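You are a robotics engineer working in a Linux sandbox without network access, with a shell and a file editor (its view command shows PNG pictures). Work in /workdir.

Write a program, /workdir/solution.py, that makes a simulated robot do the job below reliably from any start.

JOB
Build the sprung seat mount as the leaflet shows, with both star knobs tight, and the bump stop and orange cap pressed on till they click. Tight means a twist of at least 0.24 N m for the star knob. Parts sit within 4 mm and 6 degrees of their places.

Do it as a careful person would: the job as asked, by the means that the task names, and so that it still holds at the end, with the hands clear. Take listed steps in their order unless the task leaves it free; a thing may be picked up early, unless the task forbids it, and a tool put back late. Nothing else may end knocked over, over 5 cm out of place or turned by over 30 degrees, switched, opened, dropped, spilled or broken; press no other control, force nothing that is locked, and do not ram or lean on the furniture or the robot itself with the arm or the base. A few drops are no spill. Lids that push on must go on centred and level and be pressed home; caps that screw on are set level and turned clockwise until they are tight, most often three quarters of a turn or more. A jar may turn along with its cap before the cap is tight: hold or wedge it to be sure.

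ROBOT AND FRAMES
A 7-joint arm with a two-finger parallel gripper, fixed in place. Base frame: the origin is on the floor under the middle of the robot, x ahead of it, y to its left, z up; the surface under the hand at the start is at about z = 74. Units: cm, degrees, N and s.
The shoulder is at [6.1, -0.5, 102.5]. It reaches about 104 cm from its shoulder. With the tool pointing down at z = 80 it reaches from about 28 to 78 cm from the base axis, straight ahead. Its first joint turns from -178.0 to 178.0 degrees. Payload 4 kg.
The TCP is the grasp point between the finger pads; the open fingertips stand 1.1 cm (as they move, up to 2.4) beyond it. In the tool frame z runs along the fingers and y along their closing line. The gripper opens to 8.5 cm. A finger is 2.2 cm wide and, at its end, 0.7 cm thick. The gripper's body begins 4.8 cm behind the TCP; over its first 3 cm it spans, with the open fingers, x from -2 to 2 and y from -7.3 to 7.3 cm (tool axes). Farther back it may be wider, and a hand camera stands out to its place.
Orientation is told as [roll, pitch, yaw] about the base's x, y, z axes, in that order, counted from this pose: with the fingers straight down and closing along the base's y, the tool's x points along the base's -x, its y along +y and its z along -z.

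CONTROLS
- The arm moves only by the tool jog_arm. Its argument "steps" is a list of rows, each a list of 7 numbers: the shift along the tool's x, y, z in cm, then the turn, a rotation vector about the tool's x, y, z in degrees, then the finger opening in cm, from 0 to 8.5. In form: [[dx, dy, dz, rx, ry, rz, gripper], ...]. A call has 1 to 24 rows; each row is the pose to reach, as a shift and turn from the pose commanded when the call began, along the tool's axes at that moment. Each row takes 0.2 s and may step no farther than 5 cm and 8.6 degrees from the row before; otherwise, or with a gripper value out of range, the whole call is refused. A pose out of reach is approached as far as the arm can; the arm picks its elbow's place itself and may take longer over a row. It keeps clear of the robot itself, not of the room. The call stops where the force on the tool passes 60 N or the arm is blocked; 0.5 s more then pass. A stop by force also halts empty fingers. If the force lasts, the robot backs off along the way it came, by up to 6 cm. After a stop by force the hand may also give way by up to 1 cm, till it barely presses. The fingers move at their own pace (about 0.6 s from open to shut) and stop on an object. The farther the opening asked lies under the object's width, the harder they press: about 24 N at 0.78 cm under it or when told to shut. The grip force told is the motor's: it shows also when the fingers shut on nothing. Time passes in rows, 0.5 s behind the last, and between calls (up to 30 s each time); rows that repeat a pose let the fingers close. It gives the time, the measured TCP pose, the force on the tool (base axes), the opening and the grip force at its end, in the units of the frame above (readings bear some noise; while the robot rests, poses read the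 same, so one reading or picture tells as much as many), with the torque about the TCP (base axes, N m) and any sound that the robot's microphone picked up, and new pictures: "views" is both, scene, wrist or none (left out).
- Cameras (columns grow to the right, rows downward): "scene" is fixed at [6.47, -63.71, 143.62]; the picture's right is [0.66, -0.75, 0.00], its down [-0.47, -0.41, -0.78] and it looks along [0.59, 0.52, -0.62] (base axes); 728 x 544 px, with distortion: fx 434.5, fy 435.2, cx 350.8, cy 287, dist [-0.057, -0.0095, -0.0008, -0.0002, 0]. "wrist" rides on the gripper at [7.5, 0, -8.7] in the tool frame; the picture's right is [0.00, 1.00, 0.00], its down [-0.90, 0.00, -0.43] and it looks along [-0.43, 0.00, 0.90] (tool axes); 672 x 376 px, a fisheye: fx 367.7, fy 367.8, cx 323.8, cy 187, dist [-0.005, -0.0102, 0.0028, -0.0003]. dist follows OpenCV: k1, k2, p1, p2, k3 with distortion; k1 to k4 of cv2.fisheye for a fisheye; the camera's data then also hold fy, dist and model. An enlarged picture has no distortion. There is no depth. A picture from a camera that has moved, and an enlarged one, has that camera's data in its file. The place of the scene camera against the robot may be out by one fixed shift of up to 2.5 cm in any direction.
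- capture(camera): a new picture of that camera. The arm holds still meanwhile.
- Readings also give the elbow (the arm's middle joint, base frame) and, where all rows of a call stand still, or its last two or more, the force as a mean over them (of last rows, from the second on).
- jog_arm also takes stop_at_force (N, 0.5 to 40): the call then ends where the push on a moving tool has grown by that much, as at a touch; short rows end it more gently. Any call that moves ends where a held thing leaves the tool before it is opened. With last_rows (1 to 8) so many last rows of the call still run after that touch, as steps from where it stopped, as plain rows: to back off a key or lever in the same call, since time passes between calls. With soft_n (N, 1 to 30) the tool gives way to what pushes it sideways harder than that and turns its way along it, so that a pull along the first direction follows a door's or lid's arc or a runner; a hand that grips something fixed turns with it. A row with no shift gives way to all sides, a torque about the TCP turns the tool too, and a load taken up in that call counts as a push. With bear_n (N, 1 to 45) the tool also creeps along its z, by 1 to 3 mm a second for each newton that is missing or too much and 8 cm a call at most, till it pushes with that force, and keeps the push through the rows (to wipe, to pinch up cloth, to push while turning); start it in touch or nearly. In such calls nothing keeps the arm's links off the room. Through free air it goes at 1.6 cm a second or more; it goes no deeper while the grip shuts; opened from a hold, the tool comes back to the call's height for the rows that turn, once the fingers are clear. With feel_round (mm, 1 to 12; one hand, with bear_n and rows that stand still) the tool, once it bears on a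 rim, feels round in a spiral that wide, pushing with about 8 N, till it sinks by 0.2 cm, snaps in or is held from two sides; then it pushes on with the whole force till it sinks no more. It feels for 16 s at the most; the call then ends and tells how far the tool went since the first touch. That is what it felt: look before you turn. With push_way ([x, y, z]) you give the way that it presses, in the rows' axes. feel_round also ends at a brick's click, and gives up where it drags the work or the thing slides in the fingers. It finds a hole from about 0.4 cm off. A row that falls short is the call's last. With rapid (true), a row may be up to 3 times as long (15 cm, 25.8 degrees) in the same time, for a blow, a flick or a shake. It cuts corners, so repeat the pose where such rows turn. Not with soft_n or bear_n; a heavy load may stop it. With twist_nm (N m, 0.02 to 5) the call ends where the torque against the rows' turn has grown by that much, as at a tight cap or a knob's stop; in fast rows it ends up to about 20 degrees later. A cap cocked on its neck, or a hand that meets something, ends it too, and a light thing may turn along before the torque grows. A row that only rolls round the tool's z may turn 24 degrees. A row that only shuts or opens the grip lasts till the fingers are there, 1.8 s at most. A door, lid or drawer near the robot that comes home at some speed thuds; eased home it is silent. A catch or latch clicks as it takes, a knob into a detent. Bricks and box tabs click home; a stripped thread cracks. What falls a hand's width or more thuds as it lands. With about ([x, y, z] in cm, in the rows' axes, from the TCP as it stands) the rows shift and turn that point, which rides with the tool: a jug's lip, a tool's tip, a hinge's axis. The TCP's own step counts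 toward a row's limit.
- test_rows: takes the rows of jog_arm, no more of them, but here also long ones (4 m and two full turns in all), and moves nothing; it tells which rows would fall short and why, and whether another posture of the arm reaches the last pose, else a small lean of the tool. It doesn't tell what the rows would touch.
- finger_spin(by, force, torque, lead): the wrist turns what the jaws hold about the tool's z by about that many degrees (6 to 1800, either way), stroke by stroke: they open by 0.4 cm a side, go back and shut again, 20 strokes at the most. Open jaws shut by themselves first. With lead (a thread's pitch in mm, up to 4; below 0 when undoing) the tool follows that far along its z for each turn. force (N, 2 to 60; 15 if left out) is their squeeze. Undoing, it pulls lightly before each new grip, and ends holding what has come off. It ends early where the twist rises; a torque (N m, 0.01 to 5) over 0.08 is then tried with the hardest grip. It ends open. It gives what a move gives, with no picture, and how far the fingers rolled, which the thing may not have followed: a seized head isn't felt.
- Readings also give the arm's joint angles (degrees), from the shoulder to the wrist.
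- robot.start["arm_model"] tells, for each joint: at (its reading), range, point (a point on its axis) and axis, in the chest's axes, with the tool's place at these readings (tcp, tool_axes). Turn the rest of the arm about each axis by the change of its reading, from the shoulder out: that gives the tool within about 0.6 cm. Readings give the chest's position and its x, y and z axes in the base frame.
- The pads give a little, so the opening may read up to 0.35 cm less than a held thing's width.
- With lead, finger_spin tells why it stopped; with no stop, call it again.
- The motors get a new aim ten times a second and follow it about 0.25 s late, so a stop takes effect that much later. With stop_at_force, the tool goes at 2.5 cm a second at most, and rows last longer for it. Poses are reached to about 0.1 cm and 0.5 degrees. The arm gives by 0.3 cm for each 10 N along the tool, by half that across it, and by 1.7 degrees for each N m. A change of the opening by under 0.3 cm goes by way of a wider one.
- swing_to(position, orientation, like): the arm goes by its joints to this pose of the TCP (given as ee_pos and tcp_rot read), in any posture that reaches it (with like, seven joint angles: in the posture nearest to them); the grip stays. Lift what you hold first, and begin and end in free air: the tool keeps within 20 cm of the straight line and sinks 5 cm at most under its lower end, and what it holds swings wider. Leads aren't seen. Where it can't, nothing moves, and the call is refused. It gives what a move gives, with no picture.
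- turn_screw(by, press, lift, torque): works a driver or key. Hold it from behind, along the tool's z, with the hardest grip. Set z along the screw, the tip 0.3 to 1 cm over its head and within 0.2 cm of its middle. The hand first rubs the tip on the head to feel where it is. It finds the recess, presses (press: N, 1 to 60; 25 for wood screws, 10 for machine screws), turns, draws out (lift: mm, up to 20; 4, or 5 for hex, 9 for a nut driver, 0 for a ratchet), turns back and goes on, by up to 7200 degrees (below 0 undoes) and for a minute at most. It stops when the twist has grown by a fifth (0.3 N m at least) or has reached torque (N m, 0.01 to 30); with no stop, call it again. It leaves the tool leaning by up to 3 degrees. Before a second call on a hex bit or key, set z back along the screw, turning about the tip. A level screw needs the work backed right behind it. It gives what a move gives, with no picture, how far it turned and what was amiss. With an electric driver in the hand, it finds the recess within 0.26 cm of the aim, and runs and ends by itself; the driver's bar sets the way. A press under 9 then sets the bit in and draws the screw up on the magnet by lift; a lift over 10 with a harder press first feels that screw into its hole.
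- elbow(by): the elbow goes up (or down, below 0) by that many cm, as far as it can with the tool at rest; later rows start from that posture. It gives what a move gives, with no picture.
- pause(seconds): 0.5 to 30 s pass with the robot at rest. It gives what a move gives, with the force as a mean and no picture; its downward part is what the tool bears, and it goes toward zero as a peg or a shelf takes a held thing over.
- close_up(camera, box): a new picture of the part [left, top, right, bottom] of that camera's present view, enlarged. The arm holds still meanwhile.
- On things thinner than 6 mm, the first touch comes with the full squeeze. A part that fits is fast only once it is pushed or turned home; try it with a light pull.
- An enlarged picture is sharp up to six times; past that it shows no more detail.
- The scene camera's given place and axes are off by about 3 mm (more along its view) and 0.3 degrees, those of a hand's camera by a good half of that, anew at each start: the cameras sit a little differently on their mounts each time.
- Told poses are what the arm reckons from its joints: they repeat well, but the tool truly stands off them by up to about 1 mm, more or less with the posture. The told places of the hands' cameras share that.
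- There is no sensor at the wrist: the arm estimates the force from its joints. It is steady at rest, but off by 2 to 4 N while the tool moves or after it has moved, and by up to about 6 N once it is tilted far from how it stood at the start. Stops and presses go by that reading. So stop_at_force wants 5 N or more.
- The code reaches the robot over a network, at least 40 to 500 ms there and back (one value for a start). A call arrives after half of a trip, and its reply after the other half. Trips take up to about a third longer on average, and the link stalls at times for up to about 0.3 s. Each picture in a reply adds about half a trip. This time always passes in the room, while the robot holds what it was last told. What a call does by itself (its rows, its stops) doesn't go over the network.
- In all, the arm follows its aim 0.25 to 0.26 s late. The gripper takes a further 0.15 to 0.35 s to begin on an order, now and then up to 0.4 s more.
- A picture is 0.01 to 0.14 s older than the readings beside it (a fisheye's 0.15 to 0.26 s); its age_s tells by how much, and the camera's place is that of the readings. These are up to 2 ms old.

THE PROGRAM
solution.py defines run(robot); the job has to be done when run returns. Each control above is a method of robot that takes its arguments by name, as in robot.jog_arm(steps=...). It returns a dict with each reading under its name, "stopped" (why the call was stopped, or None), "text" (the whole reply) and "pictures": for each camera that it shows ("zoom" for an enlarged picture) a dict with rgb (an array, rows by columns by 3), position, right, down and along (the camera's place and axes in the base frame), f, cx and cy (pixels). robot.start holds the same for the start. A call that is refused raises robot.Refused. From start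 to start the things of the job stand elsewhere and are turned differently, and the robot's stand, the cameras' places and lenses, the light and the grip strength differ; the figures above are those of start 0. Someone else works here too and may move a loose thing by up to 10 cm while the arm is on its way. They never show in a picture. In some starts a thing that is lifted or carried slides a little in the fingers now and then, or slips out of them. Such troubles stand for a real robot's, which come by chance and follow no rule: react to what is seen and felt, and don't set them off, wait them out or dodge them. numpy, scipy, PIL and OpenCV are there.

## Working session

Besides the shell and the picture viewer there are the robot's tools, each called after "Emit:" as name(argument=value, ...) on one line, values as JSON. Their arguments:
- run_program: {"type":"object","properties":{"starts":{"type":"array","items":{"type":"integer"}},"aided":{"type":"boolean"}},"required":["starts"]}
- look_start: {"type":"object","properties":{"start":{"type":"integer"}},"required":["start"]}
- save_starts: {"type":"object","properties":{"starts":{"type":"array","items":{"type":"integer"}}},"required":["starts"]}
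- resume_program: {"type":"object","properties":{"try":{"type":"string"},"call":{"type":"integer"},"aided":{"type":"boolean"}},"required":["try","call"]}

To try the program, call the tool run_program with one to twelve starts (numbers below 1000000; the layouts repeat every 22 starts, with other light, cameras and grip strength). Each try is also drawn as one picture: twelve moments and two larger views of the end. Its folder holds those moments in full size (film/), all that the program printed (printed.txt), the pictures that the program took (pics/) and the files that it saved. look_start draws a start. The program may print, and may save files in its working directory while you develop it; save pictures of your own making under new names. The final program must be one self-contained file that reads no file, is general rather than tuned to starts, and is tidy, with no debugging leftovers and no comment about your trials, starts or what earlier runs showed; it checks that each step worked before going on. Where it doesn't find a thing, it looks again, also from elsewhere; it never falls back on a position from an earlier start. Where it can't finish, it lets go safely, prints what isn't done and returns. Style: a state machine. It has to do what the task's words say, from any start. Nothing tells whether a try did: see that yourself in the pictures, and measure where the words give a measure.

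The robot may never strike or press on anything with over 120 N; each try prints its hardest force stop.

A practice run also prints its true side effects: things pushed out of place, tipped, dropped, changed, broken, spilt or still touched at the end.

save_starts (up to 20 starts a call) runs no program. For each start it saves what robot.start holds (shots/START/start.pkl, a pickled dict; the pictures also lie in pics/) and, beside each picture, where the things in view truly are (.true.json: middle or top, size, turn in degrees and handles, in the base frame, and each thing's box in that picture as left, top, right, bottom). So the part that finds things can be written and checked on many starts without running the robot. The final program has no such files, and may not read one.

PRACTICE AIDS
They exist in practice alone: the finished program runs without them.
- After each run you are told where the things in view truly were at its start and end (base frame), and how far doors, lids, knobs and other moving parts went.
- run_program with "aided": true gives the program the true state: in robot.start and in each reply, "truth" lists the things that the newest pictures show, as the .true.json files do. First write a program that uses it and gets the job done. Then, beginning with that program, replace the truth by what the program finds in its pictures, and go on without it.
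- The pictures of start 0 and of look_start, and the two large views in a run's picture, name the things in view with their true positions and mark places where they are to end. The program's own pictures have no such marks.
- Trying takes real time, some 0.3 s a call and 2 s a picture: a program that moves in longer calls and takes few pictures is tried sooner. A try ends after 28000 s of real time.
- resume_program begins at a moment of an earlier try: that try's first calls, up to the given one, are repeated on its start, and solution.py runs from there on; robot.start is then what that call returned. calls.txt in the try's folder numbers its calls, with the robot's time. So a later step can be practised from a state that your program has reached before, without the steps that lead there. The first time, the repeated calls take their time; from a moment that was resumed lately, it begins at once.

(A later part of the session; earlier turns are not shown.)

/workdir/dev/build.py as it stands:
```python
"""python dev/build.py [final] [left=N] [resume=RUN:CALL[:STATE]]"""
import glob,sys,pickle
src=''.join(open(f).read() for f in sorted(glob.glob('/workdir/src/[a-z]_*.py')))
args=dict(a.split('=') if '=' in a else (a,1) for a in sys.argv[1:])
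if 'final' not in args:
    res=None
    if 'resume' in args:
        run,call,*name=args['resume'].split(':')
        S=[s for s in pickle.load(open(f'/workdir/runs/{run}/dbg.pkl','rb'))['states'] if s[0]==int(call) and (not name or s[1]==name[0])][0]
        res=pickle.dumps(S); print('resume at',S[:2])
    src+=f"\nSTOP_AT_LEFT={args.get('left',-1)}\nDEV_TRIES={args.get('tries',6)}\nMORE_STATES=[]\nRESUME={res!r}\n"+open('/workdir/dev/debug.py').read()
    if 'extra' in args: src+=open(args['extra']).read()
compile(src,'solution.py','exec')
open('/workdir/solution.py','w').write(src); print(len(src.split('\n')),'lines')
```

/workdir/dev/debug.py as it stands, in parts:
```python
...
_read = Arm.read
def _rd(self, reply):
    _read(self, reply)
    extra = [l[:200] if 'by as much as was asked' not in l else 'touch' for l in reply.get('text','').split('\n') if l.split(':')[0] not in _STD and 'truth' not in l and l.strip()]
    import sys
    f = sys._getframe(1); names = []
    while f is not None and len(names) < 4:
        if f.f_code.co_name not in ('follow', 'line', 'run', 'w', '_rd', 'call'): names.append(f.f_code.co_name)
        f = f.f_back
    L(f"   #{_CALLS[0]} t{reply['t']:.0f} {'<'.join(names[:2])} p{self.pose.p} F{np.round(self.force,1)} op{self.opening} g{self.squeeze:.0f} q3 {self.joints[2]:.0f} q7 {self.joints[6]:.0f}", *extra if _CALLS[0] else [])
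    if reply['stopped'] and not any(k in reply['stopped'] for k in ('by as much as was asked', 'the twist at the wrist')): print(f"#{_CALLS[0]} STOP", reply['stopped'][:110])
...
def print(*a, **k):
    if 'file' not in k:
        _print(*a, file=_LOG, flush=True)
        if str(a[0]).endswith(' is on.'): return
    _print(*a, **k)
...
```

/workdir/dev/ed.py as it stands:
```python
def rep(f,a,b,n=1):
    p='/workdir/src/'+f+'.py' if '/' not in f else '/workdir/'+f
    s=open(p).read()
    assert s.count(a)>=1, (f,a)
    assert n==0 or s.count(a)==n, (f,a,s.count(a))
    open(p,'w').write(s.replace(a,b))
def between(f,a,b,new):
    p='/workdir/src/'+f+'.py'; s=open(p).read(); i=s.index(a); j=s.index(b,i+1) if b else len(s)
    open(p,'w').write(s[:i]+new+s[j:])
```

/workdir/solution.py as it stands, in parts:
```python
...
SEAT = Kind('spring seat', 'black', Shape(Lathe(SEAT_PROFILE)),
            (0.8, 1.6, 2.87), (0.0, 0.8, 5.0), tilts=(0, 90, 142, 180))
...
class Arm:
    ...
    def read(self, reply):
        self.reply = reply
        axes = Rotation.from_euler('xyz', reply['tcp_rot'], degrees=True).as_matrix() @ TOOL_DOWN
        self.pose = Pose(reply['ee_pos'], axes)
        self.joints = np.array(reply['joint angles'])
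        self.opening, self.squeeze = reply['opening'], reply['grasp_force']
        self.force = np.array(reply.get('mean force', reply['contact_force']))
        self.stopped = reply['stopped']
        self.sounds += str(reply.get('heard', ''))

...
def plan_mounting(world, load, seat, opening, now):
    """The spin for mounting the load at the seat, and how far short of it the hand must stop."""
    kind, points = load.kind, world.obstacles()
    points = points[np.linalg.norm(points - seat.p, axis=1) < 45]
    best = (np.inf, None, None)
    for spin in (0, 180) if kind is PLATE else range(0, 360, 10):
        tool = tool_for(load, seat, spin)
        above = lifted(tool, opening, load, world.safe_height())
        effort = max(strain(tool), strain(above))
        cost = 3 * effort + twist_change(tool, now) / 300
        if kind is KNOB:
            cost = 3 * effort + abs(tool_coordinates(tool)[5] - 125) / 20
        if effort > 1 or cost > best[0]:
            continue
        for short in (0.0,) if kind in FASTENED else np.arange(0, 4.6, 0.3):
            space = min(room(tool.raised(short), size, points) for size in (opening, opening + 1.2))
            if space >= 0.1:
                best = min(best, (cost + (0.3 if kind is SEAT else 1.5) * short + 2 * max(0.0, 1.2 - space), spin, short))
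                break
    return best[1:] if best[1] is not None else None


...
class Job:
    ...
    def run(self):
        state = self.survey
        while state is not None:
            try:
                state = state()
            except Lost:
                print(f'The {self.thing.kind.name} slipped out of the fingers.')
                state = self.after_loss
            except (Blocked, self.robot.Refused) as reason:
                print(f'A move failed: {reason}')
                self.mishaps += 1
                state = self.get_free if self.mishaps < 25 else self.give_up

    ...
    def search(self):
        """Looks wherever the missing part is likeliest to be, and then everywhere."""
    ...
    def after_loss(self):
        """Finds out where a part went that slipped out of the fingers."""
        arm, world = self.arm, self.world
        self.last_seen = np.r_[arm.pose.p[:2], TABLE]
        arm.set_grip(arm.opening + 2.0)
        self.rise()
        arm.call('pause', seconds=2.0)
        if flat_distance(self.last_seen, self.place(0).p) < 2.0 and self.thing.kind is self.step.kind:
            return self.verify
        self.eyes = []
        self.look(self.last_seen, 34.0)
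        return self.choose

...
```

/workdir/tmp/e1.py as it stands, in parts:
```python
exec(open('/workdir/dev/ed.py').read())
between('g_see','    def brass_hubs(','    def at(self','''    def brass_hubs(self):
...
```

Emit:
resume_program(try="runs/032_start58", call=460)

```text
start 58: the program ran to its end; ended at 1275 s after 83 calls; force stops 0; side effects: none; picture: runs/033_start58/film.png
truly, at the start (base frame, cm): mount base middle [43.5, 35.7, 80.1], turned -42.0 degrees; spring seat middle [20.8, 53.5, 75.3], turned 144.0 degrees; coil spring middle [13.1, 57.4, 77.9], turned 48.0 degrees; guide bush middle [27.1, 35.8, 74.9], turned 15.0 degrees; rebound buffer middle [59.6, 36.5, 74.7], turned -41.0 degrees; spring seat middle [6.1, 50.9, 75.3], turned 105.0 degrees; coil spring middle [22.4, 29.4, 77.5], turned -29.0 degrees; guide bush middle [9.3, 68.5, 74.9], turned 16.0 degrees; rebound buffer middle [63.5, 1.2, 75.1], turned 58.0 degrees; bridge plate middle [37.6, 23.1, 78.0], turned -36.0 degrees; bearing race middle [73.7, 25.5, 74.4], turned 26.0 degrees; ball cage middle [36.0, 14.0, 74.4], turned -143.0 degrees; seat flange middle [56.8, 19.1, 75.4], turned 138.0 degrees; star knob middle [44.9, 0.0, 75.4], turned 2.0 degrees; star knob middle [62.2, -10.2, 75.4], turned 90.0 degrees; bump stop middle [44.9, 50.9, 76.0], turned -102.0 degrees
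truly, at the end (base frame, cm): mount base middle [43.5, 35.9, 80.1], turned -44.0 degrees; spring seat middle [49.3, 30.4, 75.7], turned 107.0 degrees; coil spring middle [49.3, 30.3, 79.1], turned -2.0 degrees; guide bush middle [37.8, 41.5, 82.5], turned 3.0 degrees; rebound buffer middle [37.8, 41.5, 84.7], turned -15.0 degrees; spring seat middle [37.8, 41.5, 75.7], turned 64.0 degrees; coil spring middle [37.8, 41.4, 79.1], turned -17.0 degrees; rebound buffer middle [49.4, 30.4, 84.6], turned 93.0 degrees; bridge plate middle [43.6, 35.9, 86.0], turned -44.0 degrees; seat flange middle [43.6, 35.9, 86.7], turned 165.0 degrees; star knob middle [37.8, 41.4, 86.8], turned 176.0 degrees; star knob middle [49.3, 30.4, 86.7], turned -66.0 degrees; bump stop middle [43.5, 35.9, 76.8], turned -144.0 degrees; pivot cap middle [43.6, 35.9, 88.6], turned 50.0 degrees; plate rest middle [31.8, 24.8, 74.7], turned -45.0 degrees; leaflet middle [65.0, 56.9, 87.3], turned -35.0 degrees
#460 set_down ball cage
The seat mount is built.
calls 543 pics 23 t 1275 real 288 cpu 13 MB 238
```

```bash
cd /workdir; python dev/build.py final; cat > dev/lint.py <<'E'
import ast,re,collections
src=open('/workdir/solution.py').read(); tree=ast.parse(src)
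names=collections.Counter(re.findall(r'[A-Za-z_][A-Za-z_0-9]*',src))
defs=set()
for n in ast.walk(tree):
    if isinstance(n,(ast.FunctionDef,ast.ClassDef)): defs.add(n.name)
    if isinstance(n,(ast.Import,ast.ImportFrom)): defs|={a.asname or a.name for a in n.names}
    if isinstance(n,ast.Name) and isinstance(n.ctx,ast.Store): defs.add(n.id)
print('defined once only:',[d for d in defs if names[d]==1 and not d.startswith('__')])
st=collections.Counter(n.attr for n in ast.walk(tree) if isinstance(n,ast.Attribute) and isinstance(n.ctx,ast.Store))
ld=collections.Counter(n.attr for n in ast.walk(tree) if isinstance(n,ast.Attribute) and isinstance(n.ctx,ast.Load))
print('attrs never read:',[a for a in st if not ld[a]])
for f in ast.walk(tree):
    if isinstance(f,ast.FunctionDef):
        S={n.id for n in ast.walk(f) if isinstance(n,ast.Name) and isinstance(n.ctx,ast.Store)}|{a.arg for a in f.args.args}
        Ld={n.id for n in ast.walk(f) if isinstance(n,ast.Name) and isinstance(n.ctx,ast.Load)}
        u=S-Ld-{'_','self'}
        if u: print('unused in',f.name,u)
print('long:',[(i+1,len(l)) for i,l in enumerate(src.split('\n')) if len(l)>120])
print('words:',[(i+1,l.strip()[:80]) for i,l in enumerate(src.split('\n')) if re.search(r'\b(debug|truth|TODO|open\(|pickle|aided|start \d|run \d)',l,re.I)])
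E
python dev/lint.py; grep -n "print(" solution.py; grep -n "#" solution.py | grep -v "# ---" | head
```

```text
2327 lines
defined once only: []
attrs never read: ['reply']
unused in after_loss {'world'}
long: [(1557, 122)]
words: []
1776:                print(f'The {self.thing.kind.name} slipped out of the fingers.')
1779:                print(f'A move failed: {reason}')
2272:        print(f'The {step.kind.name} is on.')
2307:        print('The seat mount is built.')
2322:        print('Not done:', ', '.join(step.kind.name for step in self.steps))
```

```bash
cd /workdir; python - <<'E'
exec(open('/workdir/dev/ed.py').read())
rep('f_control',"        self.reply = reply\n","")
rep('dev/debug.py',"    _read(self, reply)\n","    _read(self, reply); self.reply = reply\n")
rep('k_job','''        """Finds out where a part went that slipped out of the fingers."""
        arm, world = self.arm, self.world
''','''        """Finds out where a part went that slipped out of the fingers."""
        arm = self.arm
''')
rep('i_plan',"""                best = min(best, (cost + (0.3 if kind is SEAT else 1.5) * short + 2 * max(0.0, 1.2 - space), spin, short))
""","""                cost += (0.3 if kind is SEAT else 1.5) * short + 2 * max(0.0, 1.2 - space)
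                best = min(best, (cost, spin, short))
""")
rep('k_job',"""            except (Blocked, self.robot.Refused) as reason:
                print(f'A move failed: {reason}')
""","""            except (Blocked, self.robot.Refused, ValueError, cv2.error) as reason:
                print(f'A move or a measurement failed: {reason}')
""")
E
python dev/build.py final; python dev/lint.py; python -c "import solution; print('ok')"; rm -rf __pycache__; cp solution.py dev/final_v1.py
```

```text
2327 lines
defined once only: []
attrs never read: []
long: []
words: []
ok
```

Emit:
run_program(starts=[20,21,1005,2017,3027,4040,5056,6068,7080,8093])

```text
start 20: the program ran to its end; ended at 1165 s after 458 calls; force stops 0; side effects: none; picture: runs/034_start20/film.png
truly, at the start (base frame, cm): mount base middle [50.1, 35.7, 80.1], turned -44.0 degrees; spring seat middle [50.9, 51.3, 74.9], turned 34.0 degrees; coil spring middle [51.1, 62.2, 77.5], turned -8.0 degrees; guide bush middle [23.6, 54.0, 75.3], turned 164.0 degrees; rebound buffer middle [61.3, -7.0, 74.7], turned -88.0 degrees; spring seat middle [19.9, 45.3, 75.3], turned 100.0 degrees; coil spring middle [25.8, 40.1, 77.9], turned -79.0 degrees; guide bush middle [29.3, 29.7, 74.9], turned 56.0 degrees; rebound buffer middle [66.5, 4.7, 75.1], turned -139.0 degrees; bridge plate middle [43.5, 22.1, 78.0], turned 135.0 degrees; bearing race middle [60.4, 10.9, 74.8], turned 61.0 degrees; ball cage middle [43.4, 13.4, 74.4], turned 81.0 degrees; seat flange middle [69.3, 23.3, 75.4], turned -166.0 degrees; star knob middle [79.7, 9.1, 75.8], turned -115.0 degrees; star knob middle [72.6, -5.8, 75.4], turned -117.0 degrees; bump stop middle [9.6, 41.8, 76.0], turned 174.0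 degrees
truly, at the end (base frame, cm): mount base middle [50.1, 35.7, 80.1], turned -44.0 degrees; spring seat middle [55.9, 30.1, 75.7], turned 12.0 degrees; coil spring middle [55.9, 30.1, 79.1], turned 26.0 degrees; rebound buffer middle [44.3, 41.2, 84.6], turned -33.0 degrees; spring seat middle [44.4, 41.3, 75.7], turned 74.0 degrees; coil spring middle [44.4, 41.3, 79.1], turned -95.0 degrees; guide bush middle [44.4, 41.3, 82.5], turned 53.0 degrees; rebound buffer middle [55.9, 30.1, 84.7], turned -118.0 degrees; bridge plate middle [50.2, 35.7, 86.0], turned 136.0 degrees; seat flange middle [50.1, 35.7, 86.7], turned -149.0 degrees; star knob middle [55.9, 30.1, 86.8], turned 132.0 degrees; star knob middle [44.4, 41.3, 86.7], turned 34.0 degrees; bump stop middle [50.1, 35.7, 76.8], turned 89.0 degrees; pivot cap middle [50.2, 35.7, 88.6], turned -4.0 degrees; plate rest middle [38.9, 24.8, 74.7], turned -45.0 degrees; leaflet middle [77.5, 50.8, 87.3], turned -41.0 degrees
The spring seat is on.
The spring seat is on.
The bump stop is on.
The coil spring is on.
The coil spring is on.
The guide bush is on.
The guide bush is on.
The bridge plate is on.
The rebound buffer is on.
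The rebound buffer is on.
The star knob is on.
The star knob is on.
The bearing race is on.
The ball cage is on.
The seat flange is on.
The orange cap is on.
The seat mount is built.

start 21: the program ran to its end; ended at 990 s after 448 calls; force stops 0; side effects: none; picture: runs/034_start21/film.png
truly, at the start (base frame, cm): mount base middle [49.6, 34.9, 80.1], turned 42.0 degrees; spring seat middle [19.4, 54.3, 75.3], turned 171.0 degrees; coil spring middle [42.1, 63.4, 77.5], turned -126.0 degrees; guide bush middle [23.1, 30.9, 75.1], turned 159.0 degrees; rebound buffer middle [59.6, 13.9, 75.1], turned 22.0 degrees; spring seat middle [8.8, 49.6, 75.3], turned -19.0 degrees; coil spring middle [30.7, 65.9, 77.5], turned -150.0 degrees; guide bush middle [11.8, 35.1, 75.1], turned 88.0 degrees; rebound buffer middle [26.1, 17.5, 74.7], turned -71.0 degrees; bridge plate middle [35.4, 21.3, 78.0], turned -45.0 degrees; bearing race middle [46.8, 13.1, 74.4], turned -81.0 degrees; ball cage middle [69.2, 5.8, 74.8], turned 52.0 degrees; seat flange middle [68.1, 17.2, 75.4], turned 130.0 degrees; star knob middle [42.0, 6.1, 75.4], turned -68.0 degrees; star knob middle [78.9, -3.4, 75.4], turned 61.0 degrees; bump stop middle [43.1, 43.4, 76.0], turned 28.0 degrees
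truly, at the end (base frame, cm): mount base middle [49.6, 35.0, 80.1], turned 42.0 degrees; spring seat middle [43.7, 29.6, 75.7], turned 133.0 degrees; coil spring middle [43.7, 29.6, 79.1], turned -145.0 degrees; rebound buffer middle [43.7, 29.6, 84.7], turned 47.0 degrees; spring seat middle [55.5, 40.4, 75.7], turned -64.0 degrees; coil spring middle [55.5, 40.5, 79.1], turned -178.0 degrees; rebound buffer middle [55.5, 40.4, 84.6], turned -9.0 degrees; bridge plate middle [49.5, 35.1, 86.0], turned 42.0 degrees; seat flange middle [49.6, 35.1, 86.7], turned 152.0 degrees; star knob middle [55.5, 40.4, 86.7], turned 50.0 degrees; star knob middle [43.7, 29.6, 86.8], turned -72.0 degrees; bump stop middle [49.6, 35.0, 76.8], turned 16.0 degrees; pivot cap middle [49.5, 35.1, 88.6], turned -8.0 degrees; leaflet middle [69.3, 53.5, 87.3], turned -39.0 degrees; plate rest middle [35.4, 21.3, 74.7], turned -45.0 degrees; kitting tray middle [64.0, 7.4, 74.7], turned -45.0 degrees
The spring seat is on.
The spring seat is on.
The bump stop is on.
The coil spring is on.
The coil spring is on.
The guide bush is on.
The guide bush is on.
The bridge plate is on.
The rebound buffer is on.
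The rebound buffer is on.
The star knob is on.
The star knob is on.
The bearing race is on.
The ball cage is on.
The seat flange is on.
The orange cap is on.
The seat mount is built.

start 1005: the program ran to its end; ended at 946 s after 454 calls; force stops 1, the hardest at 60 N; side effects: none; picture: runs/034_start1005/film.png
truly, at the start (base frame, cm): mount base middle [54.1, -4.6, 80.1], turned 178.0 degrees; spring seat middle [52.8, 32.3, 75.3], turned -171.0 degrees; coil spring middle [65.1, 21.2, 77.5], turned -84.0 degrees; guide bush middle [29.8, 14.9, 75.3], turned -165.0 degrees; rebound buffer middle [36.6, -45.9, 75.1], turned -159.0 degrees; spring seat middle [44.0, 24.1, 75.3], turned 91.0 degrees; coil spring middle [49.2, 6.0, 77.5], turned 14.0 degrees; guide bush middle [43.3, 39.8, 74.9], turned -72.0 degrees; rebound buffer middle [25.8, -27.8, 74.7], turned -130.0 degrees; bridge plate middle [31.9, -8.4, 77.7], turned -98.0 degrees; bearing race middle [55.0, -27.2, 74.8], turned -73.0 degrees; ball cage middle [33.9, -11.0, 74.5], turned -162.0 degrees; seat flange middle [53.6, -40.9, 75.4], turned 97.0 degrees; star knob middle [48.3, -16.5, 75.4], turned -157.0 degrees; star knob middle [58.8, -54.8, 75.4], turned -106.0 degrees; bump stop middle [36.1, 12.7, 76.4], turned -86.0 degrees
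truly, at the end (base frame, cm): mount base middle [54.1, -4.6, 80.1], turned 178.0 degrees; spring seat middle [62.1, -4.8, 75.7], turned 144.0 degrees; coil spring middle [62.2, -4.8, 79.1], turned -99.0 degrees; rebound buffer middle [62.1, -4.8, 84.7], turned -113.0 degrees; spring seat middle [46.1, -4.3, 75.7], turned 58.0 degrees; coil spring middle [46.0, -4.4, 79.1], turned 2.0 degrees; rebound buffer middle [46.1, -4.4, 84.7], turned -85.0 degrees; bridge plate middle [54.0, -4.6, 86.0], turned -2.0 degrees; bearing race middle [55.0, -27.2, 74.8], turned -73.0 degrees; ball cage middle [33.9, -11.0, 74.4], turned -162.0 degrees; seat flange middle [53.6, -40.9, 75.4], turned 97.0 degrees; star knob middle [46.1, -4.4, 86.8], turned 85.0 degrees; star knob middle [44.1, -32.1, 75.8], turned 40.0 degrees; bump stop middle [54.1, -4.6, 76.8], turned -110.0 degrees; pivot cap middle [71.0, -20.8, 74.8], turned 77.0 degrees; kitting tray middle [45.5, -35.0, 74.7], turned -90.0 degrees
The spring seat is on.
The spring seat is on.
The bump stop is on.
The coil spring is on.
The coil spring is on.
The guide bush is on.
The guide bush is on.
The bridge plate is on.
The rebound buffer is on.
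The rebound buffer is on.
Not done: star knob, star knob, bearing race, ball cage, seat flange, orange cap

start 2017: the program ran to its end; ended at 992 s after 464 calls; force stops 0; side effects: none; picture: runs/034_start2017/film.png
truly, at the start (base frame, cm): mount base middle [54.1, -4.6, 80.1], turned 178.0 degrees; spring seat middle [52.8, 32.3, 75.3], turned -171.0 degrees; coil spring middle [65.1, 21.2, 77.5], turned -84.0 degrees; guide bush middle [29.8, 14.9, 75.3], turned -165.0 degrees; rebound buffer middle [36.6, -45.9, 75.1], turned -159.0 degrees; spring seat middle [44.0, 24.1, 75.3], turned 91.0 degrees; coil spring middle [49.2, 6.0, 77.5], turned 14.0 degrees; guide bush middle [43.3, 39.8, 74.9], turned -72.0 degrees; rebound buffer middle [25.8, -27.8, 74.7], turned -130.0 degrees; bridge plate middle [31.9, -8.4, 77.7], turned -98.0 degrees; bearing race middle [55.0, -27.2, 74.8], turned -73.0 degrees; ball cage middle [33.9, -11.0, 74.5], turned -162.0 degrees; seat flange middle [53.6, -40.9, 75.4], turned 97.0 degrees; star knob middle [48.3, -16.5, 75.4], turned -157.0 degrees; star knob middle [58.8, -54.8, 75.4], turned -106.0 degrees; bump stop middle [36.1, 12.7, 76.4], turned -86.0 degrees
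truly, at the end (base frame, cm): mount base middle [54.0, -4.7, 80.1], turned 178.0 degrees; spring seat middle [62.1, -4.8, 75.7], turned 152.0 degrees; coil spring middle [62.1, -4.8, 79.1], turned -117.0 degrees; guide bush middle [46.1, -4.4, 82.5], turned 157.0 degrees; rebound buffer middle [62.1, -4.9, 84.6], turned -109.0 degrees; spring seat middle [46.1, -4.4, 75.7], turned 45.0 degrees; coil spring middle [46.1, -4.5, 79.1], turned -5.0 degrees; guide bush middle [62.1, -4.9, 82.5], turned -124.0 degrees; rebound buffer middle [46.1, -4.5, 84.7], turned -80.0 degrees; bridge plate middle [54.1, -4.7, 86.0], turned -1.0 degrees; seat flange middle [54.2, -4.7, 86.7], turned 138.0 degrees; star knob middle [46.1, -4.5, 86.8], turned 97.0 degrees; star knob middle [62.0, -4.9, 86.7], turned 53.0 degrees; bump stop middle [54.0, -4.7, 76.8], turned -128.0 degrees; pivot cap middle [54.1, -4.7, 88.6], turned 93.0 degrees; plate rest middle [34.1, 2.5, 74.7], turned -83.0 degrees
The spring seat is on.
The spring seat is on.
The bump stop is on.
The coil spring is on.
The coil spring is on.
The guide bush is on.
The guide bush is on.
The bridge plate is on.
The rebound buffer is on.
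The rebound buffer is on.
The star knob is on.
The star knob is on.
The bearing race is on.
The ball cage is on.
The seat flange is on.
The orange cap is on.
The seat mount is built.

start 3027: the program ran to its end; ended at 1055 s after 486 calls; force stops 0; side effects: none; picture: runs/034_start3027/film.png
truly, at the start (base frame, cm): mount base middle [49.3, 32.1, 80.1], turned -40.0 degrees; spring seat middle [32.1, 73.1, 74.9], turned 46.0 degrees; coil spring middle [23.1, 55.9, 77.9], turned -114.0 degrees; guide bush middle [29.4, 51.5, 75.3], turned 5.0 degrees; rebound buffer middle [79.0, 2.1, 74.7], turned 153.0 degrees; spring seat middle [19.4, 45.6, 75.3], turned 18.0 degrees; coil spring middle [22.8, 75.8, 77.5], turned 13.0 degrees; guide bush middle [47.9, 48.8, 74.9], turned -41.0 degrees; rebound buffer middle [63.2, 7.9, 75.1], turned -20.0 degrees; bridge plate middle [47.1, 13.1, 78.0], turned 141.0 degrees; bearing race middle [80.4, 13.9, 74.8], turned 59.0 degrees; ball cage middle [77.2, -7.2, 74.4], turned 76.0 degrees; seat flange middle [69.4, 17.3, 75.4], turned -134.0 degrees; star knob middle [59.2, 3.0, 75.8], turned 55.0 degrees; star knob middle [68.4, 1.5, 75.8], turned -151.0 degrees; bump stop middle [56.4, 49.6, 76.0], turned -109.0 degrees
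truly, at the end (base frame, cm): mount base middle [49.2, 32.0, 80.1], turned -40.0 degrees; spring seat middle [55.4, 26.8, 75.7], turned 4.0 degrees; coil spring middle [43.1, 37.2, 79.1], turned -149.0 degrees; guide bush middle [43.1, 37.1, 82.5], turned -14.0 degrees; rebound buffer middle [55.4, 26.8, 84.7], turned -177.0 degrees; spring seat middle [43.0, 37.1, 75.7], turned -9.0 degrees; coil spring middle [55.3, 26.9, 79.1], turned -41.0 degrees; rebound buffer middle [43.1, 37.1, 84.6], turned 20.0 degrees; bridge plate middle [49.2, 32.0, 86.0], turned 140.0 degrees; seat flange middle [49.1, 32.1, 86.7], turned -115.0 degrees; star knob middle [43.1, 37.2, 86.7], turned -148.0 degrees; star knob middle [55.3, 26.8, 86.8], turned 132.0 degrees; bump stop middle [49.2, 32.0, 76.8], turned -107.0 degrees; pivot cap middle [49.2, 32.0, 88.6], turned -159.0 degrees; plate rest middle [37.7, 23.9, 74.7], turned -45.0 degrees; kitting tray middle [66.3, 10.0, 74.7], turned -45.0 degrees
The spring seat is on.
The spring seat is on.
The bump stop is on.
The coil spring is on.
The coil spring is on.
The guide bush is on.
The guide bush is on.
The bridge plate is on.
The rebound buffer is on.
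The rebound buffer is on.
The star knob is on.
The star knob is on.
The bearing race is on.
The ball cage is on.
The seat flange is on.
The orange cap is on.
The seat mount is built.

start 4040: the program ran to its end; ended at 997 s after 457 calls; force stops 0; side effects: none; picture: runs/034_start4040/film.png
truly, at the start (base frame, cm): mount base middle [43.5, 35.7, 80.1], turned -42.0 degrees; spring seat middle [20.8, 53.5, 75.3], turned 144.0 degrees; coil spring middle [13.1, 57.4, 77.9], turned 48.0 degrees; guide bush middle [27.1, 35.8, 74.9], turned 15.0 degrees; rebound buffer middle [59.6, 36.5, 74.7], turned -41.0 degrees; spring seat middle [6.1, 50.9, 75.3], turned 105.0 degrees; coil spring middle [22.4, 29.4, 77.5], turned -29.0 degrees; guide bush middle [9.3, 68.5, 74.9], turned 16.0 degrees; rebound buffer middle [63.5, 1.2, 75.1], turned 58.0 degrees; bridge plate middle [37.6, 23.1, 78.0], turned -36.0 degrees; bearing race middle [73.7, 25.5, 74.4], turned 26.0 degrees; ball cage middle [36.0, 14.0, 74.4], turned -143.0 degrees; seat flange middle [56.8, 19.1, 75.4], turned 138.0 degrees; star knob middle [44.9, 0.0, 75.4], turned 2.0 degrees; star knob middle [62.2, -10.2, 75.4], turned 90.0 degrees; bump stop middle [44.9, 50.9, 76.0], turned -102.0 degrees
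truly, at the end (base frame, cm): mount base middle [43.3, 35.6, 80.1], turned -44.0 degrees; spring seat middle [49.1, 30.2, 75.7], turned 89.0 degrees; coil spring middle [49.1, 30.2, 79.1], turned 2.0 degrees; rebound buffer middle [37.5, 41.2, 84.7], turned -24.0 degrees; spring seat middle [37.5, 41.2, 75.7], turned 65.0 degrees; coil spring middle [37.4, 41.3, 79.1], turned -44.0 degrees; guide bush middle [49.1, 30.2, 82.5], turned -37.0 degrees; rebound buffer middle [49.2, 30.2, 84.6], turned 95.0 degrees; bridge plate middle [43.4, 35.7, 86.0], turned -44.0 degrees; bearing race middle [43.4, 35.7, 84.4], turned 47.0 degrees; seat flange middle [43.4, 35.7, 86.7], turned 156.0 degrees; star knob middle [37.5, 41.1, 86.8], turned 174.0 degrees; star knob middle [49.1, 30.1, 86.7], turned -72.0 degrees; bump stop middle [43.3, 35.6, 76.8], turned -108.0 degrees; pivot cap middle [43.4, 35.7, 88.6], turned 50.0 degrees; plate rest middle [31.8, 24.8, 74.7], turned -45.0 degrees
The spring seat is on.
The spring seat is on.
The bump stop is on.
The coil spring is on.
The coil spring is on.
The guide bush is on.
The guide bush is on.
The bridge plate is on.
The rebound buffer is on.
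The rebound buffer is on.
The star knob is on.
The star knob is on.
The bearing race is on.
The ball cage is on.
The seat flange is on.
The orange cap is on.
The seat mount is built.

start 5056: the program ran to its end; ended at 1016 s after 448 calls; force stops 0; side effects: none; picture: runs/034_start5056/film.png
truly, at the start (base frame, cm): mount base middle [44.8, 34.7, 80.1], turned -44.0 degrees; spring seat middle [9.8, 47.6, 75.3], turned -75.0 degrees; coil spring middle [39.3, 61.2, 77.5], turned -80.0 degrees; guide bush middle [27.6, 43.0, 75.3], turned 67.0 degrees; rebound buffer middle [54.0, 41.8, 74.7], turned 3.0 degrees; spring seat middle [14.9, 71.7, 74.9], turned 175.0 degrees; coil spring middle [32.4, 57.1, 77.9], turned -150.0 degrees; guide bush middle [49.0, 51.8, 74.9], turned -37.0 degrees; rebound buffer middle [76.6, 29.2, 74.7], turned 38.0 degrees; bridge plate middle [33.6, 21.8, 78.0], turned -95.0 degrees; bearing race middle [65.1, 33.8, 74.4], turned 168.0 degrees; ball cage middle [47.5, 16.3, 74.4], turned 144.0 degrees; seat flange middle [57.2, 9.6, 75.4], turned -28.0 degrees; star knob middle [57.8, -11.6, 75.4], turned -151.0 degrees; star knob middle [52.1, -0.2, 75.8], turned 30.0 degrees; bump stop middle [14.7, 41.0, 76.4], turned -41.0 degrees
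truly, at the end (base frame, cm): mount base middle [44.8, 34.7, 80.1], turned -44.0 degrees; spring seat middle [39.0, 40.4, 75.7], turned -108.0 degrees; coil spring middle [50.6, 29.2, 79.1], turned -118.0 degrees; rebound buffer middle [39.1, 40.4, 84.7], turned 9.0 degrees; spring seat middle [50.6, 29.2, 75.7], turned 124.0 degrees; coil spring middle [39.2, 40.4, 79.1], turned -170.0 degrees; rebound buffer middle [50.6, 29.2, 84.6], turned 43.0 degrees; bridge plate middle [44.9, 34.8, 86.0], turned -44.0 degrees; seat flange middle [44.9, 34.8, 86.7], turned 7.0 degrees; star knob middle [50.5, 29.2, 86.7], turned 98.0 degrees; star knob middle [39.1, 40.3, 86.8], turned -178.0 degrees; pivot cap middle [44.9, 34.8, 88.6], turned -81.0 degrees; plate rest middle [33.7, 26.7, 74.7], turned -72.0 degrees; leaflet middle [66.2, 55.8, 87.3], turned -48.0 degrees; kitting tray middle [21.5, 49.9, 74.7], turned -45.0 degrees; kitting tray middle [64.0, 7.5, 74.7], turned -45.0 degrees
The spring seat is on.
The spring seat is on.
The bump stop is on.
The coil spring is on.
The coil spring is on.
The guide bush is on.
The guide bush is on.
The bridge plate is on.
The rebound buffer is on.
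The rebound buffer is on.
The star knob is on.
The star knob is on.
The bearing race is on.
The ball cage is on.
The seat flange is on.
The orange cap is on.
The seat mount is built.

start 6068: the program ran to its end; ended at 1261 s after 485 calls; force stops 0; side effects: none; picture: runs/034_start6068/film.png
truly, at the start (base frame, cm): mount base middle [44.8, 34.7, 80.1], turned -44.0 degrees; spring seat middle [9.8, 47.6, 75.3], turned -75.0 degrees; coil spring middle [39.3, 61.2, 77.5], turned -80.0 degrees; guide bush middle [27.6, 43.0, 75.3], turned 67.0 degrees; rebound buffer middle [54.0, 41.8, 74.7], turned 3.0 degrees; spring seat middle [14.9, 71.7, 74.9], turned 175.0 degrees; coil spring middle [32.4, 57.1, 77.9], turned -150.0 degrees; guide bush middle [49.0, 51.8, 74.9], turned -37.0 degrees; rebound buffer middle [76.6, 29.2, 74.7], turned 38.0 degrees; bridge plate middle [33.6, 21.8, 78.0], turned -95.0 degrees; bearing race middle [65.1, 33.8, 74.4], turned 168.0 degrees; ball cage middle [47.5, 16.3, 74.4], turned 144.0 degrees; seat flange middle [57.2, 9.6, 75.4], turned -28.0 degrees; star knob middle [57.8, -11.6, 75.4], turned -151.0 degrees; star knob middle [52.1, -0.2, 75.8], turned 30.0 degrees; bump stop middle [14.7, 41.0, 76.4], turned -41.0 degrees
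truly, at the end (base frame, cm): mount base middle [44.8, 34.7, 80.1], turned -44.0 degrees; spring seat middle [39.1, 40.3, 75.7], turned -105.0 degrees; coil spring middle [50.6, 29.1, 79.1], turned -95.0 degrees; rebound buffer middle [39.1, 40.3, 84.7], turned 15.0 degrees; spring seat middle [50.5, 29.1, 75.7], turned 127.0 degrees; coil spring middle [39.2, 40.4, 79.1], turned -171.0 degrees; guide bush middle [50.6, 29.1, 82.5], turned -58.0 degrees; rebound buffer middle [50.6, 29.2, 84.6], turned 56.0 degrees; bridge plate middle [44.9, 34.7, 86.0], turned -44.0 degrees; seat flange middle [44.9, 34.7, 86.7], turned 11.0 degrees; star knob middle [50.5, 29.1, 86.7], turned 116.0 degrees; star knob middle [39.1, 40.3, 86.8], turned -175.0 degrees; bump stop middle [44.8, 34.7, 76.8], turned -82.0 degrees; pivot cap middle [44.9, 34.7, 88.6], turned -71.0 degrees; plate rest middle [33.7, 26.7, 74.7], turned -72.0 degrees; leaflet middle [66.2, 55.8, 87.3], turned -48.0 degrees
The spring seat is on.
The spring seat is on.
The bump stop is on.
The coil spring is on.
The coil spring is on.
The guide bush is on.
The guide bush is on.
The bridge plate is on.
The rebound buffer is on.
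The rebound buffer is on.
The star knob is on.
The star knob is on.
The bearing race is on.
The ball cage slipped out of the fingers.
The ball cage is on.
The seat flange slipped out of the fingers.
The seat flange is on.
The orange cap is on.
The seat mount is built.

start 7080: the program ran to its end; ended at 1114 s after 450 calls; force stops 0; side effects: none; picture: runs/034_start7080/film.png
truly, at the start (base frame, cm): mount base middle [44.8, 34.7, 80.1], turned -44.0 degrees; spring seat middle [9.8, 47.6, 75.3], turned -75.0 degrees; coil spring middle [39.4, 61.2, 77.5], turned -80.0 degrees; guide bush middle [27.6, 43.0, 75.3], turned 67.0 degrees; rebound buffer middle [54.1, 41.7, 74.7], turned 3.0 degrees; spring seat middle [14.9, 71.7, 74.9], turned 175.0 degrees; coil spring middle [32.4, 57.1, 77.9], turned -150.0 degrees; guide bush middle [49.1, 51.7, 74.9], turned -37.0 degrees; rebound buffer middle [76.6, 29.1, 74.7], turned 38.0 degrees; bridge plate middle [33.6, 21.8, 78.0], turned -95.0 degrees; bearing race middle [65.1, 33.8, 74.4], turned 168.0 degrees; ball cage middle [47.5, 16.3, 74.4], turned 144.0 degrees; seat flange middle [57.2, 9.5, 75.4], turned -28.0 degrees; star knob middle [57.8, -11.6, 75.4], turned -151.0 degrees; star knob middle [52.1, -0.3, 75.8], turned 30.0 degrees; bump stop middle [14.7, 41.0, 76.4], turned -41.0 degrees
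truly, at the end (base frame, cm): mount base middle [44.6, 34.4, 80.1], turned -46.0 degrees; spring seat middle [39.0, 40.2, 75.7], turned -111.0 degrees; coil spring middle [50.2, 28.6, 79.1], turned -105.0 degrees; rebound buffer middle [39.1, 40.2, 84.7], turned 16.0 degrees; spring seat middle [50.1, 28.7, 75.7], turned 125.0 degrees; coil spring middle [39.1, 40.3, 79.1], turned -163.0 degrees; rebound buffer middle [50.2, 28.7, 84.6], turned 51.0 degrees; bridge plate middle [44.7, 34.5, 86.0], turned -46.0 degrees; seat flange middle [44.6, 34.5, 86.7], turned -34.0 degrees; star knob middle [50.2, 28.7, 86.7], turned 91.0 degrees; star knob middle [39.0, 40.1, 86.8], turned -170.0 degrees; pivot cap middle [44.7, 34.5, 88.6], turned -73.0 degrees; plate rest middle [33.7, 26.7, 74.7], turned -72.0 degrees; leaflet middle [66.2, 55.8, 87.3], turned -48.0 degrees; kitting tray middle [21.6, 49.9, 74.7], turned -45.0 degrees; kitting tray middle [64.0, 7.4, 74.7], turned -45.0 degrees
The spring seat is on.
The spring seat is on.
The bump stop is on.
The coil spring is on.
The coil spring is on.
The guide bush is on.
The guide bush is on.
The bridge plate is on.
The rebound buffer is on.
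The rebound buffer is on.
The star knob is on.
The star knob is on.
The bearing race is on.
The ball cage is on.
The seat flange is on.
The orange cap is on.
The seat mount is built.

start 8093: the program ran to its end; ended at 976 s after 450 calls; force stops 0; side effects: none; picture: runs/034_start8093/film.png
truly, at the start (base frame, cm): mount base middle [53.9, 32.0, 80.1], turned -44.0 degrees; spring seat middle [28.1, 66.7, 75.3], turned 142.0 degrees; coil spring middle [37.5, 32.6, 77.5], turned -139.0 degrees; guide bush middle [33.4, 26.6, 74.9], turned -53.0 degrees; rebound buffer middle [49.2, 7.3, 74.7], turned -151.0 degrees; spring seat middle [17.7, 50.1, 75.3], turned 74.0 degrees; coil spring middle [22.9, 60.5, 77.9], turned -87.0 degrees; guide bush middle [56.7, 48.4, 74.9], turned 170.0 degrees; rebound buffer middle [66.0, -15.3, 74.7], turned 34.0 degrees; bridge plate middle [51.8, 15.8, 78.0], turned -38.0 degrees; bearing race middle [68.3, -5.4, 74.8], turned 109.0 degrees; ball cage middle [63.7, 1.2, 74.8], turned -134.0 degrees; seat flange middle [72.6, 18.9, 75.4], turned -2.0 degrees; star knob middle [80.4, 3.0, 75.8], turned 56.0 degrees; star knob middle [74.5, 31.5, 75.4], turned 63.0 degrees; bump stop middle [35.5, 46.9, 76.4], turned 137.0 degrees
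truly, at the end (base frame, cm): mount base middle [53.7, 31.8, 80.1], turned -46.0 degrees; spring seat middle [59.2, 26.0, 75.7], turned 85.0 degrees; coil spring middle [48.1, 37.7, 79.1], turned -152.0 degrees; rebound buffer middle [48.2, 37.5, 84.7], turned -124.0 degrees; spring seat middle [48.1, 37.6, 75.7], turned 38.0 degrees; coil spring middle [59.2, 26.1, 79.1], turned -139.0 degrees; rebound buffer middle [59.3, 26.1, 84.6], turned 79.0 degrees; bridge plate middle [53.7, 31.8, 86.0], turned -46.0 degrees; seat flange middle [53.7, 31.8, 86.7], turned 12.0 degrees; star knob middle [48.1, 37.5, 86.8], turned -70.0 degrees; star knob middle [59.2, 26.0, 86.7], turned 141.0 degrees; pivot cap middle [53.7, 31.8, 88.6], turned -73.0 degrees; plate rest middle [44.8, 17.3, 74.7], turned -27.0 degrees; leaflet middle [79.0, 48.5, 87.3], turned -43.0 degrees; kitting tray middle [71.1, 7.4, 74.7], turned -45.0 degrees; kitting tray middle [29.0, 54.8, 74.7], turned -30.0 degrees
The spring seat is on.
The spring seat is on.
The bump stop is on.
The coil spring is on.
The coil spring is on.
The guide bush is on.
The guide bush is on.
The bridge plate is on.
The rebound buffer is on.
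The rebound buffer is on.
The star knob is on.
The star knob is on.
The bearing race is on.
The ball cage is on.
The seat flange is on.
The orange cap is on.
The seat mount is built.
```

```bash
cd /workdir; ls runs | tail -15; cmp solution.py dev/final_v1.py && echo same; ls runs/034_start1005; cat runs/034_start1005/printed.txt; wc -l runs/034_start1005/calls.txt
```

```text
032_start55
032_start58
032_start71
032_start84
033_start58
034_start1005
034_start20
034_start2017
034_start21
034_start3027
034_start4040
034_start5056
034_start6068
034_start7080
034_start8093
same
calls.txt
film
film.png
pics
printed.txt
solution.py
The spring seat is on.
The spring seat is on.
The bump stop is on.
The coil spring is on.
The coil spring is on.
The guide bush is on.
The guide bush is on.
The bridge plate is on.
The rebound buffer is on.
The rebound buffer is on.
Not done: star knob, star knob, bearing race, ball cage, seat flange, orange cap
454 runs/034_start1005/calls.txt
```

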